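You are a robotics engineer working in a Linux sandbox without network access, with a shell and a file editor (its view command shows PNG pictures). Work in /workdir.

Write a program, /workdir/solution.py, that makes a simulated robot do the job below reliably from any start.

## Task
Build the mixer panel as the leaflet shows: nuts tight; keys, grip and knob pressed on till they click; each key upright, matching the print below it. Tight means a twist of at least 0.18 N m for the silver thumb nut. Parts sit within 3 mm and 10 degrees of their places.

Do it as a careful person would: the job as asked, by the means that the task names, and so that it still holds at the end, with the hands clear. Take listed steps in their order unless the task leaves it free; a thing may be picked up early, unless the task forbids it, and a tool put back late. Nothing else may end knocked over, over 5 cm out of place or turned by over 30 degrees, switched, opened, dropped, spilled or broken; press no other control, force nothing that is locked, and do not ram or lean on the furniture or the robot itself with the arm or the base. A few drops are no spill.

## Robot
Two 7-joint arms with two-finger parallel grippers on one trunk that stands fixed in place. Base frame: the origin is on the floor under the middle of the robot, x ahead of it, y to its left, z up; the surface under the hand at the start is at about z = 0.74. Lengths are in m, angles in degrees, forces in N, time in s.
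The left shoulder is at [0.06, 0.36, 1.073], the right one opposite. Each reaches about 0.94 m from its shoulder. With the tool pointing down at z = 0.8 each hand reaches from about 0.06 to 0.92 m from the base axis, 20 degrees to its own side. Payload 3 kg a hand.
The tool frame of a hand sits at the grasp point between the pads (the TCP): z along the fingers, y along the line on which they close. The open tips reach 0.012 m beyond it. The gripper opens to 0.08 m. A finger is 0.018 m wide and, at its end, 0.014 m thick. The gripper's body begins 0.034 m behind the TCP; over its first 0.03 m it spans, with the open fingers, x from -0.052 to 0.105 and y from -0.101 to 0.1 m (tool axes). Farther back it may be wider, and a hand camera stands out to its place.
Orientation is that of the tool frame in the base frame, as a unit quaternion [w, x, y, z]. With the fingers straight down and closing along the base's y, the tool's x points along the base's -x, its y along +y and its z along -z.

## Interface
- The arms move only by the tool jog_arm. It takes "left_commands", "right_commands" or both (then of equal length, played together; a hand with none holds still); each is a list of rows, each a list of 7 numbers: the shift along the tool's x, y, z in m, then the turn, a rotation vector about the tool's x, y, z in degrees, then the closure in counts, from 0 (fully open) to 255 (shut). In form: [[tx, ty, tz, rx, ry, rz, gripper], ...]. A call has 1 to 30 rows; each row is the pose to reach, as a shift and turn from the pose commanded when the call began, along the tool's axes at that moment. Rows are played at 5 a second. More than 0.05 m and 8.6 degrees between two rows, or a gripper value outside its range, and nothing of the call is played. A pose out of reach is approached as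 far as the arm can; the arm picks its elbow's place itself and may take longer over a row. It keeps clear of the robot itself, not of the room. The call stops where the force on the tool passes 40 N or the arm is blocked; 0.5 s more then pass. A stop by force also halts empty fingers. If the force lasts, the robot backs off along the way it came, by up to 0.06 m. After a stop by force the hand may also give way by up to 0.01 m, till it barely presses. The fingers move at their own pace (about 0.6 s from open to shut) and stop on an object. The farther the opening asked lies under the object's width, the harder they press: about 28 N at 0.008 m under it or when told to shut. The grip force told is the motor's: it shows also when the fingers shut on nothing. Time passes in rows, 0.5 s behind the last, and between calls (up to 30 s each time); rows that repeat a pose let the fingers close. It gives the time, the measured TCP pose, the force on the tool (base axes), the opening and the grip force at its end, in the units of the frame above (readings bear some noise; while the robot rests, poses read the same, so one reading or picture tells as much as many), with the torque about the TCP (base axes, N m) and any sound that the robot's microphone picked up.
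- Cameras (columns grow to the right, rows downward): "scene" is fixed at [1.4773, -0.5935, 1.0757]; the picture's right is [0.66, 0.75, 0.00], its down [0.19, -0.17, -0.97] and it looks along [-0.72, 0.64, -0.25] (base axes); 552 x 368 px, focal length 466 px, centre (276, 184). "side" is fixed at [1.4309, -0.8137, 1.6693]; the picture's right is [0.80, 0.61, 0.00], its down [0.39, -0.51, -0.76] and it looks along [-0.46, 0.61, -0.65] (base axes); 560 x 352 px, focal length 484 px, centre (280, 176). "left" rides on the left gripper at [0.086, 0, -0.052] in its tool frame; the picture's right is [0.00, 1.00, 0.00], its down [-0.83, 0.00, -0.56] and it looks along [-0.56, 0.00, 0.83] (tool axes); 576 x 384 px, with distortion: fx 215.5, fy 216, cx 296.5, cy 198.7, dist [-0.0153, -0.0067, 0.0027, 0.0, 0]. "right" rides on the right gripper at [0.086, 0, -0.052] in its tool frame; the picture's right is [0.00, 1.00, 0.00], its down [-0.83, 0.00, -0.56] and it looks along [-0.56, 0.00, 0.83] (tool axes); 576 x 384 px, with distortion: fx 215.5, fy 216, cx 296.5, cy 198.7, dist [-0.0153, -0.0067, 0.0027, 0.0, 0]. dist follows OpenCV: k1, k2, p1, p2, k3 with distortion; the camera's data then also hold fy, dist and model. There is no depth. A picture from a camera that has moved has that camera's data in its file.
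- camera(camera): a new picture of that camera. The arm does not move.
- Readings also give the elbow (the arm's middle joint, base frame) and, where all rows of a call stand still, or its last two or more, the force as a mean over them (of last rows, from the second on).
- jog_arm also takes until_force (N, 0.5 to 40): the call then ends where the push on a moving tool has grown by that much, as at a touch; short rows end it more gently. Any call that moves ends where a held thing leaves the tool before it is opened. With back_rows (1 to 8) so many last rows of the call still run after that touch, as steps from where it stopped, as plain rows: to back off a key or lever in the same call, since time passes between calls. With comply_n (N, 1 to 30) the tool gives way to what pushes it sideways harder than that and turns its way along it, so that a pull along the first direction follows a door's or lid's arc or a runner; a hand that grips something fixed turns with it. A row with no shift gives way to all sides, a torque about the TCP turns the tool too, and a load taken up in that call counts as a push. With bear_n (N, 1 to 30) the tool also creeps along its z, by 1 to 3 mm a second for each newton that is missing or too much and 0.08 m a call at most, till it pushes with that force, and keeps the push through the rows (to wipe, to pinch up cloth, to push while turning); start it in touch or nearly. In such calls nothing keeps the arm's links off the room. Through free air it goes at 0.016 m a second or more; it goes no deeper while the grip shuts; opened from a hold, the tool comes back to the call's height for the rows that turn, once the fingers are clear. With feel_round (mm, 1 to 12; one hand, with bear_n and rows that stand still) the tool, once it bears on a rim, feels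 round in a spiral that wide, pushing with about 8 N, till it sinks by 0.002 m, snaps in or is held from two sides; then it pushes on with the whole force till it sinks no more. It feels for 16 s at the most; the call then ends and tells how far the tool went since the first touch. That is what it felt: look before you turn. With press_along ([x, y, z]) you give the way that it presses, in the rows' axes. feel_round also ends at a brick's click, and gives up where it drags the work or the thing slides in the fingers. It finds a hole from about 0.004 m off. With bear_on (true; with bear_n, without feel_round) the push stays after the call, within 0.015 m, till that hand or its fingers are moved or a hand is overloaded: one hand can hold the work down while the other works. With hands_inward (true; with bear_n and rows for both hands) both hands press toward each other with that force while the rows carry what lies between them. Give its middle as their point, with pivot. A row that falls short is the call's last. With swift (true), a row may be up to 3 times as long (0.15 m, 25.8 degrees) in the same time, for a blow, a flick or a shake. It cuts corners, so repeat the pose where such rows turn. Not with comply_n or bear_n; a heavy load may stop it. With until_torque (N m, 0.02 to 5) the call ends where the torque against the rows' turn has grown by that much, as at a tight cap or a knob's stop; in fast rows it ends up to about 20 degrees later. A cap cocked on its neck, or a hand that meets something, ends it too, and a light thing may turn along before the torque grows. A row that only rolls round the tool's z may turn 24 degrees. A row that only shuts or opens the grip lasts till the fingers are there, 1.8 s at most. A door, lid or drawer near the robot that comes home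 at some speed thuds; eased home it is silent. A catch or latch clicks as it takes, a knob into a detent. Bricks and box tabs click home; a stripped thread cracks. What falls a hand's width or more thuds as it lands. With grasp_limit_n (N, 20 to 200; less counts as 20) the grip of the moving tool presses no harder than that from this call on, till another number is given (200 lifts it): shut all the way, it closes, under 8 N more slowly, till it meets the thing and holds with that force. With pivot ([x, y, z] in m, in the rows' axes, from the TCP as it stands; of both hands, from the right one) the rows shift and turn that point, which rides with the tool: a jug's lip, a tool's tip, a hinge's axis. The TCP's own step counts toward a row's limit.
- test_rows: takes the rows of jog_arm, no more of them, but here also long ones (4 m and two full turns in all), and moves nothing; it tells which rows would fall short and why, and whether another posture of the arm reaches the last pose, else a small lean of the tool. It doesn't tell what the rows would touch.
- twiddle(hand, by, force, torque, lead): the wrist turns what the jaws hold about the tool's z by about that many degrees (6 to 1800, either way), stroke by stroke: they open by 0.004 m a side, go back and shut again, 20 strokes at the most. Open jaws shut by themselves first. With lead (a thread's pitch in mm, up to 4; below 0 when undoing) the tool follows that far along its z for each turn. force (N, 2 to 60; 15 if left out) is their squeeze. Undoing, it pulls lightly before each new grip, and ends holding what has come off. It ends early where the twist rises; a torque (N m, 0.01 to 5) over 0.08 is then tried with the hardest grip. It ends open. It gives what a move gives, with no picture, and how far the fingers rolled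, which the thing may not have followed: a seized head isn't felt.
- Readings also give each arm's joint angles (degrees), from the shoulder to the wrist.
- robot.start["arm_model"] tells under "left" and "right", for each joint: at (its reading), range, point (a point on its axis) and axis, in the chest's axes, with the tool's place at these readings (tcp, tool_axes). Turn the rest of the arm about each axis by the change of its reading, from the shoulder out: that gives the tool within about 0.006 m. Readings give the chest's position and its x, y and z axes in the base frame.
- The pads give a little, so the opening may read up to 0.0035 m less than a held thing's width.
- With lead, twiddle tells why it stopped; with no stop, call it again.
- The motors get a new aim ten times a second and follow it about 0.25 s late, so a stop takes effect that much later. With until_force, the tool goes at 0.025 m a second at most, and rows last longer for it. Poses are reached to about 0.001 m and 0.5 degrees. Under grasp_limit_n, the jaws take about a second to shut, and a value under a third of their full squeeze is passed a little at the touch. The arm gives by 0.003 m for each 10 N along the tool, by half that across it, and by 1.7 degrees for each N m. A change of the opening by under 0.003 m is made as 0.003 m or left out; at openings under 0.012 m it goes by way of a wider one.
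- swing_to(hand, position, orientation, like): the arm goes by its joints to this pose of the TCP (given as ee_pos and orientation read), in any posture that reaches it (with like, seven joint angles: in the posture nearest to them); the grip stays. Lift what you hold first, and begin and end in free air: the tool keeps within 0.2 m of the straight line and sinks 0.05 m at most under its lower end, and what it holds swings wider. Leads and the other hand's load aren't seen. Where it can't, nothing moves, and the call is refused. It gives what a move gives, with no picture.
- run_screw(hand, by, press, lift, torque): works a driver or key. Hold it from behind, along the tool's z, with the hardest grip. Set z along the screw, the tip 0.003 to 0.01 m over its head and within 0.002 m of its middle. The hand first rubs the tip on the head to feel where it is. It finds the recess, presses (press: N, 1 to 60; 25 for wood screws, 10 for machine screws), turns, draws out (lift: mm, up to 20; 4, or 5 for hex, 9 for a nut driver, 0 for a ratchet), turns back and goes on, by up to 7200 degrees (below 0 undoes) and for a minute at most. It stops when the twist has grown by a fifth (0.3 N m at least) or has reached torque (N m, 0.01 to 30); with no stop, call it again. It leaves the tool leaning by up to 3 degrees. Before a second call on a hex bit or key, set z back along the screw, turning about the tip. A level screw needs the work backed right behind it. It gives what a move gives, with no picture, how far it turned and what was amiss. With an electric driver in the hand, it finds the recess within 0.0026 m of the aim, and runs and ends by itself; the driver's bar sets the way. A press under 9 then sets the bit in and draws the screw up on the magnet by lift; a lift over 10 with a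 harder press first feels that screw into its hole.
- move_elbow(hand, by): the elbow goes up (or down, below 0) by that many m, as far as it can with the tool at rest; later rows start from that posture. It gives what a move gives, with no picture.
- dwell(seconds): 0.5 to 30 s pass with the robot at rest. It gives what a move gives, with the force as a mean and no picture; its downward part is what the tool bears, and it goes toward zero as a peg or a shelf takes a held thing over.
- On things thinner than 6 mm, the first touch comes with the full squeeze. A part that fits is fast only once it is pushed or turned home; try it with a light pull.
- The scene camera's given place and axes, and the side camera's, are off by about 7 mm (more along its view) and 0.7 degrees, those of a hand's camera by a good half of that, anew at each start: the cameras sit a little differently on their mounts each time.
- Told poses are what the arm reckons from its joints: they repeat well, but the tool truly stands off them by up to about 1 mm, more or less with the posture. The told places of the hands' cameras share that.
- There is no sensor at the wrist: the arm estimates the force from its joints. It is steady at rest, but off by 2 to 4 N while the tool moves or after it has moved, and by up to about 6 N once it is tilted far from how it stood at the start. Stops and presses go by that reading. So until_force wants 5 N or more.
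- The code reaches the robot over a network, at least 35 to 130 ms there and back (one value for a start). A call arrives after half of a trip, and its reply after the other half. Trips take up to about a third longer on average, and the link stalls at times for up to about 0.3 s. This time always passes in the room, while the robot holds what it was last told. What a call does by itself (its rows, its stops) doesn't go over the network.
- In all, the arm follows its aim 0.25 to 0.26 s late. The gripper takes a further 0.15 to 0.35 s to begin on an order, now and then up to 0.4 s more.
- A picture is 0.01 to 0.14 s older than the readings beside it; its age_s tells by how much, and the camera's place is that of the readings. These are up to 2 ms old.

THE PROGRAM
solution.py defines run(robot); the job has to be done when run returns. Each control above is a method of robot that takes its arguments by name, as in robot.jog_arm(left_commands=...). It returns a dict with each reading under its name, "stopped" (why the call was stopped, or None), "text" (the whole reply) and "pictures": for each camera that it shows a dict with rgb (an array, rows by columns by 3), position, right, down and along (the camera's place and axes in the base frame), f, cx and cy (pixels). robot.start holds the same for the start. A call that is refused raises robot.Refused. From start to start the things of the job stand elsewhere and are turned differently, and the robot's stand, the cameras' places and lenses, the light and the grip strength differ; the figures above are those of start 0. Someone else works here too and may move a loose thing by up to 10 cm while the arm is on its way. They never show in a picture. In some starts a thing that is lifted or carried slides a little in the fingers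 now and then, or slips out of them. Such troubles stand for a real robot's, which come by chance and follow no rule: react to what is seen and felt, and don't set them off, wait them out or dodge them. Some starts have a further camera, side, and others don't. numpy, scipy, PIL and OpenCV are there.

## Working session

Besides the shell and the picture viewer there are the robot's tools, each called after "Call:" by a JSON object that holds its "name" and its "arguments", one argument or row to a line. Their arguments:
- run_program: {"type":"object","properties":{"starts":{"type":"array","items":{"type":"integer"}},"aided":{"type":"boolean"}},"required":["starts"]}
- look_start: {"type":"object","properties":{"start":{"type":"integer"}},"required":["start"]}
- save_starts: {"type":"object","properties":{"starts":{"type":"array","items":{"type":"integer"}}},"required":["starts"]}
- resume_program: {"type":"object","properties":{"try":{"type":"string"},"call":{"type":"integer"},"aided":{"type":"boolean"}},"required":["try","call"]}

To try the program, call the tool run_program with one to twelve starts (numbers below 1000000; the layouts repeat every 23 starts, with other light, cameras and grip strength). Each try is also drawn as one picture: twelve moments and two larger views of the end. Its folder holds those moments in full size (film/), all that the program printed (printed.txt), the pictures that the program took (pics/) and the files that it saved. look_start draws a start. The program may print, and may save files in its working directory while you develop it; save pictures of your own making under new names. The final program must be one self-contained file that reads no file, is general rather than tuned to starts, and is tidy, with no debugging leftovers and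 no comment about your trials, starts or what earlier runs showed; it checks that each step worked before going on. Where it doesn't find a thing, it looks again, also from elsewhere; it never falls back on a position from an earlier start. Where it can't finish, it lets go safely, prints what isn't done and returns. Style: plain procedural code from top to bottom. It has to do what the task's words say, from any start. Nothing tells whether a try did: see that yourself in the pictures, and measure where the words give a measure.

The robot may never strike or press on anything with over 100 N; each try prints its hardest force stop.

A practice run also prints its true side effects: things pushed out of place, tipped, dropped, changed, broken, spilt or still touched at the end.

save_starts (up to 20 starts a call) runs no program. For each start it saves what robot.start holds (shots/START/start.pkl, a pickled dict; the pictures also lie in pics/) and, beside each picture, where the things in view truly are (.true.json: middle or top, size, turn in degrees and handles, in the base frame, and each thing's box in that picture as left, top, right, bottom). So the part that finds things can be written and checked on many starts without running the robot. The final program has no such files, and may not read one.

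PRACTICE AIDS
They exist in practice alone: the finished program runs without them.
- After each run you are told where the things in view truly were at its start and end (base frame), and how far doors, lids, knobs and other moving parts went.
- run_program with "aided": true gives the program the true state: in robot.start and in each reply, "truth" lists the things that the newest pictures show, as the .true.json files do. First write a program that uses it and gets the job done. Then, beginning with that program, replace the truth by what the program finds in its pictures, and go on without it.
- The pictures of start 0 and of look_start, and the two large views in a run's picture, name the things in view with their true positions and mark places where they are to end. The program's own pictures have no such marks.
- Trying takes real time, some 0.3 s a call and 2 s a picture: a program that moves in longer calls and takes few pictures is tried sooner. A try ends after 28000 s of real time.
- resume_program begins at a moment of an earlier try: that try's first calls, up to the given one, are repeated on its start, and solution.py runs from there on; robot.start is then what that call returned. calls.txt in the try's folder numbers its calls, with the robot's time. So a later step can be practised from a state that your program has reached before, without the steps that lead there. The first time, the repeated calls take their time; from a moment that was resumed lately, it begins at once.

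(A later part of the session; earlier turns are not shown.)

```bash
cd /workdir && wc -l src/*.py && ls runs | tail -30
```

```text
   103 src/a_head.py
   111 src/b_camera.py
   261 src/c_large.py
   216 src/d_small.py
   125 src/e_room.py
   168 src/f_arm.py
   185 src/g_robot.py
   193 src/h_survey.py
   191 src/i_inspect.py
   203 src/j_carry.py
   479 src/k_shift.py
    55 src/l_fit.py
   198 src/m_small.py
   111 src/n_run.py
    22 src/survey_test.py
    77 src/z_dev.py
  2698 total
020_start0
020_start11
020_start13
020_start15
020_start17
020_start18
020_start21
020_start22
021_start0
021_start10
021_start13
021_start15
021_start19
021_start4
021_start6
021_start8
022_start4
023_start4
024_start24
024_start25
024_start26
024_start28
024_start30
024_start32
024_start33
024_start35
024_start37
024_start39
024_start42
024_start43
```

```bash
cd /workdir && cat src/a_head.py src/b_camera.py src/c_large.py
```

```text
"""Builds the mixer panel: board, face plate, thumb nuts, keys, knob and fader grip.

Lengths are in m and angles in degrees. A pose is a 4 x 4 matrix in the base frame. The frame of a part
has its origin under the part's middle, x along its length and y toward its back.
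"""
import itertools

import cv2
import numpy as np
from scipy import ndimage
from scipy.optimize import least_squares
from scipy.spatial import KDTree
from scipy.spatial.transform import Rotation

TABLE = 0.74
HANDS = ("left", "right")

robot_state = {}    # the link, the latest readings, and per hand: its aim, its jaws and its camera's correction
world = {}          # what has been seen: the table, the fixtures, the large parts and the small parts


class Trouble(Exception):
    """A step did not go as it should."""


class NoWay(Trouble):
    """No way was found that keeps well clear of the fixtures."""


class Moved(Trouble):
    """Something is not where it was."""


# ---------------------------------------------------------------- poses

def pose_of(position, rotation=np.eye(3)):
    pose = np.eye(4)
    pose[:3, :3], pose[:3, 3] = rotation, position
    return pose


def turn(axis, degrees):
    c, s = np.cos(np.radians(degrees)), np.sin(np.radians(degrees))
    return np.array({"x": [[1, 0, 0], [0, c, -s], [0, s, c]], "y": [[c, 0, s], [0, 1, 0], [-s, 0, c]],
                     "z": [[c, -s, 0], [s, c, 0], [0, 0, 1]]}[axis], float)


def flat_pose(x, y, yaw, z=TABLE):
    return pose_of([x, y, z], turn("z", yaw))


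def tool_pose(position, yaw, pitch=0.0):
    """Fingers down, the camera looking ahead along yaw. A positive pitch lifts the camera's side."""
    return pose_of(position, turn("z", yaw) @ np.diag([-1.0, 1.0, -1.0]) @ turn("y", pitch))


def apply(pose, points):
    return np.asarray(points, float) @ pose[:3, :3].T + pose[:3, 3]


def inverse(pose):
    return pose_of(-pose[:3, :3].T @ pose[:3, 3], pose[:3, :3].T)


def shifted(pose, shift):
    return pose_of(pose[:3, 3] + shift, pose[:3, :3])


def raised(pose, height):
    return shifted(pose, [0, 0, height])


def nudged(pose, step):
    """The pose after a shift and a turn (a rotation vector, in radians) in its own axes."""
    return pose @ pose_of(step[:3], cv2.Rodrigues(np.array(step[3:6], float))[0])


def wrap(degrees, period=360.0):
    return (degrees + period / 2) % period - period / 2


def yaw_of(pose):
    return float(np.degrees(np.arctan2(-pose[0, 1], pose[1, 1])))


def tilt_of(pose):
    return float(np.degrees(np.arccos(min(1.0, abs(pose[2, 2])))))


def gap(first, second):
    """Distance and angle between two poses."""
    cosine = (np.trace(first[:3, :3].T @ second[:3, :3]) - 1) / 2
    return float(np.linalg.norm(first[:3, 3] - second[:3, 3])), float(np.degrees(np.arccos(np.clip(cosine, -1, 1))))


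def unit(vector):
    return vector / (np.linalg.norm(vector, axis=-1, keepdims=True) + 1e-12)


def heading(degrees):
    return np.array([np.cos(np.radians(degrees)), np.sin(np.radians(degrees)), 0.0])


# ---------------------------------------------------------------- pictures

CAMERA_PLACE = np.array([0.086, 0.0, -0.052])
CAMERA_AXES = turn("y", -34.0) @ np.array([[0.0, -1.0, 0.0], [1.0, 0.0, 0.0], [0.0, 0.0, 1.0]])
NOMINAL_MOUNT = pose_of(CAMERA_PLACE, CAMERA_AXES)


def project(view, points, camera=None):
    """Pixels of base-frame points."""
    camera = view["camera"] if camera is None else camera
    local = (np.asarray(points, float) - camera[:3, 3]) @ camera[:3, :3]
    depth = np.maximum(local[..., 2], 1e-3)
    x, y = local[..., 0] / depth, local[..., 1] / depth
    k1, k2, p1, p2, k3 = view["dist"]
    r2 = np.minimum(x * x + y * y, 4.5)
    radial = 1 + r2 * (k1 + r2 * (k2 + r2 * k3))
    u = x * radial + 2 * p1 * x * y + p2 * (r2 + 2 * x * x)
    v = y * radial + 2 * p2 * x * y + p1 * (r2 + 2 * y * y)
    return np.stack([u, v], -1) * view["focal"] + view["centre"]


def on_plane(view, pixels, z):
    """Where the rays of these pixels meet the level z."""
    matrix = np.array([[view["focal"][0], 0, view["centre"][0]], [0, view["focal"][1], view["centre"][1]], [0, 0, 1]])
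    flat = cv2.undistortPoints(np.asarray(pixels, float).reshape(-1, 1, 2), matrix, view["dist"])[:, 0]
    rays = np.c_[flat, np.ones(len(flat))] @ view["camera"][:3, :3].T
    origin = view["camera"][:3, 3]
    return origin + rays * ((z - origin[2]) / np.minimum(rays[:, 2], -1e-3))[:, None]


def lookup(image, pixels, outside=0.0):
    """Values of an image at pixels of any shape."""
    flat = np.clip(np.asarray(pixels, np.float32).reshape(-1, 2), -1e4, 1e4)
    padded = np.zeros((-(-len(flat) // 512) * 512, 2), np.float32)
    padded[:len(flat)] = flat
    values = cv2.remap(image, padded.reshape(-1, 512, 2), None, cv2.INTER_LINEAR, borderValue=(outside,) * 4)
    return values.reshape(len(padded), -1)[:len(flat)].reshape(np.shape(pixels)[:-1] + image.shape[2:])


def silhouette(view, points, grow=0):
    """Mask of the convex body with these corners; its edges are followed, as the lens bends them."""
    points = np.asarray(points, float)
    if len(points) <= 16:
        steps = np.linspace(0, 1, 9)[:, None, None, None]
        points = (points[:, None] * steps + points[None] * (1 - steps)).reshape(-1, 3)
    points = points[(points - view["camera"][:3, 3]) @ view["camera"][:3, 2] > 0.004]
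    mask = np.zeros(view["rgb"].shape[:2], np.uint8)
    if len(points) >= 3:
        hull = cv2.convexHull(np.clip(project(view, points), -4000, 4000).round().astype(np.int32))
        cv2.fillConvexPoly(mask, hull, 1)
        if grow:
            cv2.polylines(mask, [hull], True, 1, 2 * grow)
    return mask > 0


def corners(low, high):
    return np.array(list(itertools.product(*zip(low, high))), float)


def hand_mask(view, opening):
    """The pixels that the hand itself covers."""
    mask = silhouette(view, apply(view["tool"], corners((-0.03, -0.1, -0.08), (0.024, 0.1, -0.045))))
    for side in (-1, 1):
        def block(x, y0, y1, z0, z1):
            return corners((-x, side * (opening / 2 + y0), z0), (x, side * (opening / 2 + y1), z1))
        for piece in (block(0.0095, -0.002, 0.016, -0.011, 0.013),
                      np.vstack([block(0.0095, 0.005, 0.016, -0.011, -0.010), block(0.011, 0.012, 0.028, -0.035, -0.034)]),
                      block(0.011, 0.002, 0.028, -0.05, -0.032)):
            mask |= silhouette(view, apply(view["tool"], piece), 2 if view["calibrated"] else 12)
    return mask


def told_camera(picture):
    axes = np.array([picture["right"], picture["down"], picture["along"]], float).T
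    return pose_of(picture["position"], Rotation.from_matrix(axes).as_matrix())


def make_view(picture, hand, opening, correction, told_mount=NOMINAL_MOUNT):
    """A picture with its camera. The correction is that camera's true place in its told one, or None."""
    told = told_camera(picture)
    view = {"hand": hand, "picture": picture, "rgb": picture["rgb"], "told": told, "tool": told @ inverse(told_mount),
            "camera": told if correction is None else nudged(told, correction), "calibrated": correction is not None,
            "focal": np.array([picture["f"], picture.get("fy", picture["f"])], float),
            "centre": np.array([picture["cx"], picture["cy"]], float),
            "dist": np.array(picture.get("dist", np.zeros(5)), float),
            "smooth": cv2.GaussianBlur(picture["rgb"].astype(np.float32), (0, 0), 0.7), "likeness": {}}
    view["free"] = (~hand_mask(view, opening)).astype(np.float32)
    view["tint"] = tint_against_table(view)
    return view


def tint_against_table(view):
    """Per pixel, in logarithms and against the table nearby: red over blue, green over blue, and brightness."""
    logs = np.log(view["smooth"] + 8)
    tint = np.stack([logs[..., 0] - logs[..., 2], logs[..., 1] - logs[..., 2], logs.mean(-1)], -1)
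    small, free = tint[::4, ::4], view["free"][::4, ::4] > 0
    bluish = free & (small[..., 0] < -0.1) & (small[..., 0] > -0.75) & (small[..., 1] < 0.02) \
        & (small[..., 1] > 0.6 * small[..., 0] - 0.03)
    known = world.setdefault("table tint", {})
    if view["hand"] not in known:
        known[view["hand"]] = np.median(small[bluish if bluish.any() else free], 0)
    usual = known[view["hand"]].copy()
    top = free & (np.abs(small[..., 0] - usual[0]) < 0.16) & (np.abs(small[..., 1] - usual[1]) < 0.08)
    if top.sum() > 200:
        usual = np.median(small[top], 0)
    top &= np.abs(small[..., 2] - usual[2]) < 0.6
    weight = cv2.GaussianBlur(top.astype(np.float32), (0, 0), 5)[..., None]
    local = (cv2.GaussianBlur(small * top[..., None], (0, 0), 5) + 0.02 * usual) / (weight + 0.02)
    return tint - cv2.resize(local.astype(np.float32), tint.shape[1::-1], interpolation=cv2.INTER_LINEAR)




# ---------------------------------------------------------------- the large parts: shapes

STUDS = [(x, y) for x in (-0.128, 0.128) for y in (-0.058, 0.058)]
KEY_PLACES = {**{f"red {n + 1}": (-0.09 + 0.032 * n, 0.004) for n in range(4)},
              **{f"green {n + 1}": (-0.09 + 0.032 * n, -0.036) for n in range(4)},
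              "yellow": (0.09, -0.036), "white": (0.09, 0.004)}
KNOB_PLACE, FADER_PLACE, DISPLAY_PLACE = (0.072, 0.05), (0.048, -0.014), (-0.022, 0.05)
PLACES = {**KEY_PLACES, "knob": KNOB_PLACE, "grip": FADER_PLACE}
HALF_SIZE = {"chassis": (0.145, 0.075), "board": (0.138, 0.068), "plate": (0.145, 0.075)}
CHIPS = [(-0.07, 0.042, 0.0094, 0.0094), (-0.03, 0.046, 0.0104, 0.0044), (0.01, 0.04, 0.0064, 0.0064)]
HANDLES = {"board": (0.048, -0.006), "plate": (-0.008, 0.05)}    # on the fader's body and on the display
WALL_TOP, LINER_TOP, STUD_TOP = 0.0265, 0.0085, 0.041

# Boxes that make up each part: x, y, half length, half width, top.
BLOCKS = {
    "chassis": [(0, 0, 0.1, 0.045, LINER_TOP)] + [(0, s * 0.073, 0.145, 0.002, WALL_TOP) for s in (-1, 1)]
    + [(s * 0.143, 0, 0.002, 0.075, WALL_TOP) for s in (-1, 1)] + [(*at, 0.004, 0.004, STUD_TOP) for at in STUDS],
    "board": [(0, 0, 0.138, 0.068, 0.003), (*FADER_PLACE, 0.012, 0.028, 0.026), (*FADER_PLACE, 0.006, 0.006, 0.046),
              (*KNOB_PLACE, 0.007, 0.007, 0.025)] + [(*at, 0.007, 0.007, 0.019) for at in KEY_PLACES.values()],
    "plate": [(0, 0, 0.145, 0.075, 0.003), (*DISPLAY_PLACE, 0.029, 0.012, 0.025)]}


def outline(x, y, half_x, half_y, z, step=0.005):
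    """Points along a rectangle, each with the edge's direction; the inside lies to the left of it."""
    ends = np.array([[x - half_x, y - half_y, z], [x + half_x, y - half_y, z],
                     [x + half_x, y + half_y, z], [x - half_x, y + half_y, z]])
    sides = []
    for start, end in zip(ends, np.roll(ends, -1, 0)):
        count = max(2, int(np.linalg.norm(end - start) / step))
        shares = np.arange(1, count + 1)[:, None] / (count + 1)
        sides.append(np.c_[start + shares * (end - start), np.tile(unit(end - start), (count, 1))])
    return np.vstack(sides)


def circle(x, y, radius, z, count=8):
    angles = np.arange(count) * 2 * np.pi / count
    cos, sin, zero = np.cos(angles), np.sin(angles), np.zeros(count)
    return np.c_[x + radius * cos, y + radius * sin, zero + z, -sin, cos, zero]


def edges(lines, colour):
    """Edge points, with the mix of red, green and blue that is greater inside than outside."""
    lines = np.vstack(lines)
    return np.c_[lines, np.tile(colour, (len(lines), 1))]


EDGES = {
    "chassis": np.vstack([edges([outline(0, 0, 0.1, 0.045, LINER_TOP)], (1, 0, 0))]),
    "board": np.vstack([edges([outline(0, 0, 0.138, 0.068, 0.0016)], (0, 1, -1)),
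                        edges([circle(*at, 0.0037, 0.0016) for at in STUDS], (0, -1, 1)),
                        edges([outline(*chip, 0.0029, 0.004) for chip in CHIPS], (0, -1, 0))]),
    "plate": np.vstack([edges([outline(0, 0, 0.145, 0.075, 0.002)], (1, 0, 0)),
                        edges([circle(*at, 0.0035, 0.002) for at in STUDS] + [circle(*KNOB_PLACE, 0.0112, 0.002, 16)]
                              + [outline(*at, 0.01, 0.01, 0.002) for at in KEY_PLACES.values()]
                              + [outline(*FADER_PLACE, 0.0133, 0.0293, 0.002)], (-1, 0, 0))])}


# ---------------------------------------------------------------- the map of the table

CELL = 0.005
MAP_X, MAP_Y = np.meshgrid(np.arange(0.05, 1.3, CELL), np.arange(-1.1, 1.1, CELL), indexing="ij")
COLOURS = ("table", "green", "pale", "dark", "red", "tan")


def colour_masks(view):
    """Per pixel, which of COLOURS it has."""
    red, green, light = np.moveaxis(view["tint"], -1, 0)
    neutral = (red > 0.15) & (red < 0.62) & (np.abs(green - 0.45 * red) < 0.11)
    return np.stack([(np.abs(red) < 0.13) & (np.abs(green) < 0.1) & (light > -0.9), green - 0.5 * red > 0.18,
                     neutral & (light > 0.14), neutral & (light <= 0.14), red - 1.5 * green > 0.45,
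                     (red > 0.62) & (green > 0.33 * red) & (green < 0.8 * red)], -1).astype(np.float32)


def colour_map(views, z=TABLE):
    """Per colour, its share at each cell of the level z; which cells were seen, and which were seen bare."""
    points = np.stack([MAP_X, MAP_Y, np.full_like(MAP_X, z)], -1)
    total, weights, bare = 0, 0, 0
    for view in views:
        pixels = project(view, points)
        offsets = points - view["camera"][:3, 3]
        weight = lookup(view["free"], pixels) * (offsets @ view["camera"][:3, 2] > 0.05) / (offsets ** 2).sum(-1) ** 2
        masks = colour_masks(view)
        layers = np.dstack([lookup(masks[..., :3], pixels), lookup(masks[..., 3:], pixels)])
        total, weights = total + layers * weight[..., None], weights + weight
        bare = np.maximum(bare, layers[..., 0] * (weight > 0.1))
    shares = (total / (weights[..., None] + 1e-6)).astype(np.float32)
    return dict(zip(COLOURS, np.moveaxis(shares, -1, 0)), seen=weights > 0.1, bare=bare.astype(np.float32))


def within(x, y, block, margin=0.0):
    return (np.abs(x - block[0]) < block[2] + margin) & (np.abs(y - block[1]) < block[3] + margin)


def pattern(name, x, y):
    """What a part looks like from above: pairs of a colour and its weight at each local x, y."""
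    body = within(x, y, (0, 0, *HALF_SIZE[name]))
    around = within(x, y, (0, 0, *HALF_SIZE[name]), 0.02) & ~body
    switches = np.any([within(x, y, (*at, 0.009, 0.009)) for at in KEY_PLACES.values()], 0) \
        | within(x, y, (*FADER_PLACE, 0.013, 0.029)) | within(x, y, (*KNOB_PLACE, 0.009, 0.009))
    if name == "chassis":
        liner = within(x, y, BLOCKS[name][0])
        return [("pale", 1.0 * liner - 1.0 * (body & ~liner)), ("dark", 1.0 * (body & ~liner) - 0.5 * liner - around),
                ("table", 0.5 * around)]
    if name == "board":
        return [("green", 1.0 * body - 2.0 * switches - around)]
    openings = switches | within(x, y, BLOCKS[name][1])
    return [("pale", 1.0 * body - 2.0 * openings - around), ("table", 0.5 * around)]


def best_match(shares, pattern_at, radius, allowed, yaws=range(0, 360, 4), z=TABLE):
    """The pose on the map that suits a pattern best, and its score: 1 for a perfect match."""
    steps = np.arange(-round(radius / CELL), round(radius / CELL) + 1) * CELL
    x, y = np.meshgrid(steps, steps, indexing="ij")
    best = (None, -1.0)
    for yaw in yaws:
        cos, sin = heading(yaw)[:2]
        layers = pattern_at(cos * x + sin * y, cos * y - sin * x)
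        score = sum(cv2.filter2D(shares[colour], -1, weight.astype(np.float32), borderType=cv2.BORDER_CONSTANT)
                    for colour, weight in layers) / sum(weight.clip(0).sum() for _, weight in layers)
        cell = np.unravel_index(np.argmax(np.where(allowed, score, -1)), score.shape)
        if score[cell] > best[1]:
            best = (flat_pose(MAP_X[cell], MAP_Y[cell], yaw, z), float(score[cell]))
    return best


# ---------------------------------------------------------------- the table and what else stands on it

# Per colour: half length, half width, height, and by how much the front leans back for each m of height.
FIXTURES = {"pale": (0.096, 0.21, 0.265, 0.555), "red": (0.111, 0.076, 0.086, 0.0), "tan": (0.1, 0.06, 0.084, 0.0)}


def spot_table(shares):
    """The cells of the table's top."""
    labels, count = ndimage.label(ndimage.binary_opening(shares["bare"] > 0.6, iterations=2))
    if not count:
        raise Trouble("the table is not in sight")
    cells = np.argwhere(labels == 1 + np.argmax(np.bincount(labels.ravel())[1:]))
    top = np.zeros(MAP_X.shape, np.uint8)
    box = cv2.boxPoints(cv2.minAreaRect(cells[:, ::-1].astype(np.float32)))
    return cv2.fillConvexPoly(top, box.round().astype(np.int32), 1) > 0


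def solid(half_x, half_y, top, lean, floor=0.0):
    """Points on the edges of a box whose front leans back."""
    return np.array([[-half_x + share * (2 * half_x - lean * z), y, z] for share in np.linspace(0, 1, 3)
                     for y in np.linspace(-half_y, half_y, 4) for z in np.linspace(floor, top, 3)])


def fit_fixture(views, colour, guesses):
    """The pose near one of the guesses at which a fixture covers its colour, and not the table's, in the pictures."""
    body, samples = solid(*FIXTURES[colour]), []
    for view in views:
        points = np.vstack([apply(guess, body) for guess in guesses])
        if ((points - view["camera"][:3, 3]) @ view["camera"][:3, 2]).min() > 0.02:
            masks = cv2.GaussianBlur(colour_masks(view)[..., [COLOURS.index(colour), 0]], (0, 0), 1)
            rows, columns = np.nonzero((silhouette(view, points, 22) & (view["free"] > 0) & (masks.sum(-1) > 0.6))[::3, ::3])
            pair = masks[3 * rows, 3 * columns]
            samples.append((view, 3.0 * np.c_[columns, rows], pair[:, 0] / pair.sum(1)))

    def misses(values, guess):
        return np.concatenate([drawn(view, [body], guess @ flat_pose(*values, 0), pixels) - seen
                               for view, pixels, seen in samples] + [values / [0.03, 0.03, 10]])
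    fits = [(least_squares(misses, np.zeros(3), x_scale=[0.01, 0.01, 3], max_nfev=30, args=(guess,)), guess) for guess in guesses]
    fit, guess = min(fits, key=lambda entry: entry[0].cost)
    return guess @ flat_pose(*fit.x, 0)


def spot_fixtures(views, shares, table):
    """The leaflet's stand, the bin and the carton, each as its colour and its pose."""
    def footprint(x, y):
        body = within(x, y, (0, 0, *FIXTURES["pale"][:2]))
        return [("pale", 0.5 * body), ("bare", 2.0 * within(x, y, (0, 0, *FIXTURES["pale"][:2]), 0.015) - 4.0 * body)]
    pose, score = best_match(shares, footprint, 0.26, table, range(-90, 90, 2))
    facing = apply(inverse(pose), [MAP_X[table].mean(), MAP_Y[table].mean(), TABLE])[0] > 0
    guesses = [("pale", [pose @ flat_pose(0, 0, 0 if facing else 180, 0)])] if score > 0.4 else []
    for colour in ("red", "tan"):
        covered = ndimage.binary_closing(shares[colour] > 0.3, iterations=6) & (shares["bare"] < 0.3) & table
        labels, count = ndimage.label(ndimage.binary_opening(covered, iterations=4))
        for cells in (labels == n + 1 for n in range(count)):
            if cells.sum() * CELL ** 2 > 0.006:
                (x, y), _, yaw = cv2.minAreaRect(np.c_[MAP_X[cells], MAP_Y[cells]].astype(np.float32))
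                guesses.append((colour, [flat_pose(x, y, yaw), flat_pose(x, y, yaw + 90)]))
    return [(colour, fit_fixture(views, colour, poses)) for colour, poses in guesses]


# ---------------------------------------------------------------- the large parts: exact poses

def find_edges(view, pose, model, reach):
    """For each edge point of a model: the pixel of the edge nearby, the way across it, and whether it shows."""
    pixels = project(view, apply(pose, model[:, :3]))
    along = unit(project(view, apply(pose, model[:, :3] + 1e-4 * model[:, 3:6])) - pixels)
    across = np.c_[along[:, 1], -along[:, 0]]
    steps = np.arange(-reach - 1.5, reach + 1.6, 0.5)
    profile = sum(lookup(view["smooth"], (pixels + side * along)[:, None] + steps[:, None] * across[:, None])
                  for side in (-0.8, 0, 0.8)) / 3
    profile = np.einsum("nsc,nc->ns", profile, model[:, 6:])
    rise, steps = profile[:, 2:] - profile[:, :-2], steps[1:-1]
    peaks = (rise[:, 1:-1] >= rise[:, :-2]) & (rise[:, 1:-1] >= rise[:, 2:])
    merit = rise[:, 1:-1] * peaks * np.exp(-0.5 * (steps[1:-1] / reach) ** 2)
    rows, best = np.arange(len(model)), np.argmax(merit, 1) + 1
    before, peak, after = (rise[rows, best + k] for k in (-1, 0, 1))
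    offset = steps[best] + 0.25 * np.clip((before - after) / np.minimum(before - 2 * peak + after, -1e-6), -2, 2)
    in_sight = np.all([lookup(view["free"], pixels + k * across) > 0.99 for k in (-3, 0, 3)], 0)
    return pixels + offset[:, None] * across, across, in_sight & (merit.max(1) > 0) & (peak > 3), in_sight


def fit_edges(views, model, pose, reaches=(8, 5, 3, 2, 1.5), freedom=(0, 1, 5), slack=0.01, least=0.25):
    """The pose that lays a model on the edges in the pictures, the share of edges met, and the pose's certainty.

    The share is that of the edges in sight, but of no less than the least share of all.
    """
    freedom = list(freedom)
    prior = np.diag(np.array([1, 1, 1, 0.02, 0.02, 0.02])[freedom] / slack ** 2)
    for reach in reaches:
        found = [find_edges(view, pose, model, reach) for view in views]

        def misses(at):
            return np.concatenate([((project(view, apply(at, model[shown, :3])) - pixels[shown]) * across[shown]).sum(1)
                                   for view, (pixels, across, shown, _) in zip(views, found)])
        for _ in range(3):
            miss = misses(pose)
            slopes = np.stack([(misses(nudged(pose, 1e-5 * np.eye(6)[k])) - miss) / 1e-5 for k in freedom], 1)
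            weights = 1 / (1 + (miss / (reach / 5)) ** 2)
            certainty = slopes.T @ (slopes * weights[:, None]) + prior
            step = np.zeros(6)
            step[freedom] = -np.linalg.solve(certainty, slopes.T @ (weights * miss))
            pose = nudged(pose, step)
    met, lengthwise = np.abs(misses(pose)) < 0.7, np.abs(model[:, 3]) > np.abs(model[:, 4])
    shares = [(met[np.concatenate([group[entry[2]] for entry in found])].sum() + 1)
              / (max(sum(entry[3][group].sum() for entry in found), least * group.sum()) + 1)
              for group in (np.ones(len(model), bool), lengthwise, ~lengthwise)]
    return pose, min(shares[0], 1.5 * min(shares[1:])), certainty


def difference(first, second):
    """The step that nudges the first pose into the second."""
    step = inverse(first) @ second
    return np.r_[step[:3, 3], cv2.Rodrigues(step[:3, :3])[0].ravel()]


def solve_mount(views, name, pose):
    """A camera's true place in its told one, from several pictures of a part that lies flat on the table."""
    sightings = []
    for view in views:
        seen, share, certainty = fit_edges([view], EDGES[name], pose, (10, 8, 5, 3, 2, 1.5), range(6))
        if share > 0.5:
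            relative = inverse(view["camera"]) @ seen
            lever = np.stack([difference(relative, nudged(np.eye(4), 1e-6 * k) @ relative) / 1e-6 for k in np.eye(6)], 1)
            spread = 0.09 * np.linalg.inv(certainty) + lever @ np.diag([0.0003 ** 2] * 3 + [0.001 ** 2] * 3) @ lever.T
            sightings.append((view["told"], relative, np.linalg.cholesky(np.linalg.inv(spread)).T))
    if len(sightings) < 4:
        return None

    def misses(values):
        part = nudged(pose, values[6:])
        return np.concatenate([weight @ difference(nudged(told, values[:6]) @ relative, part)
                               for told, relative, weight in sightings]
                              + [values[:3] / 0.006, values[3:6] / 0.015, values[8:11] / [0.0004, 0.002, 0.002]])
    return least_squares(misses, np.zeros(12), loss="soft_l1", x_scale=0.001).x[:6]
```

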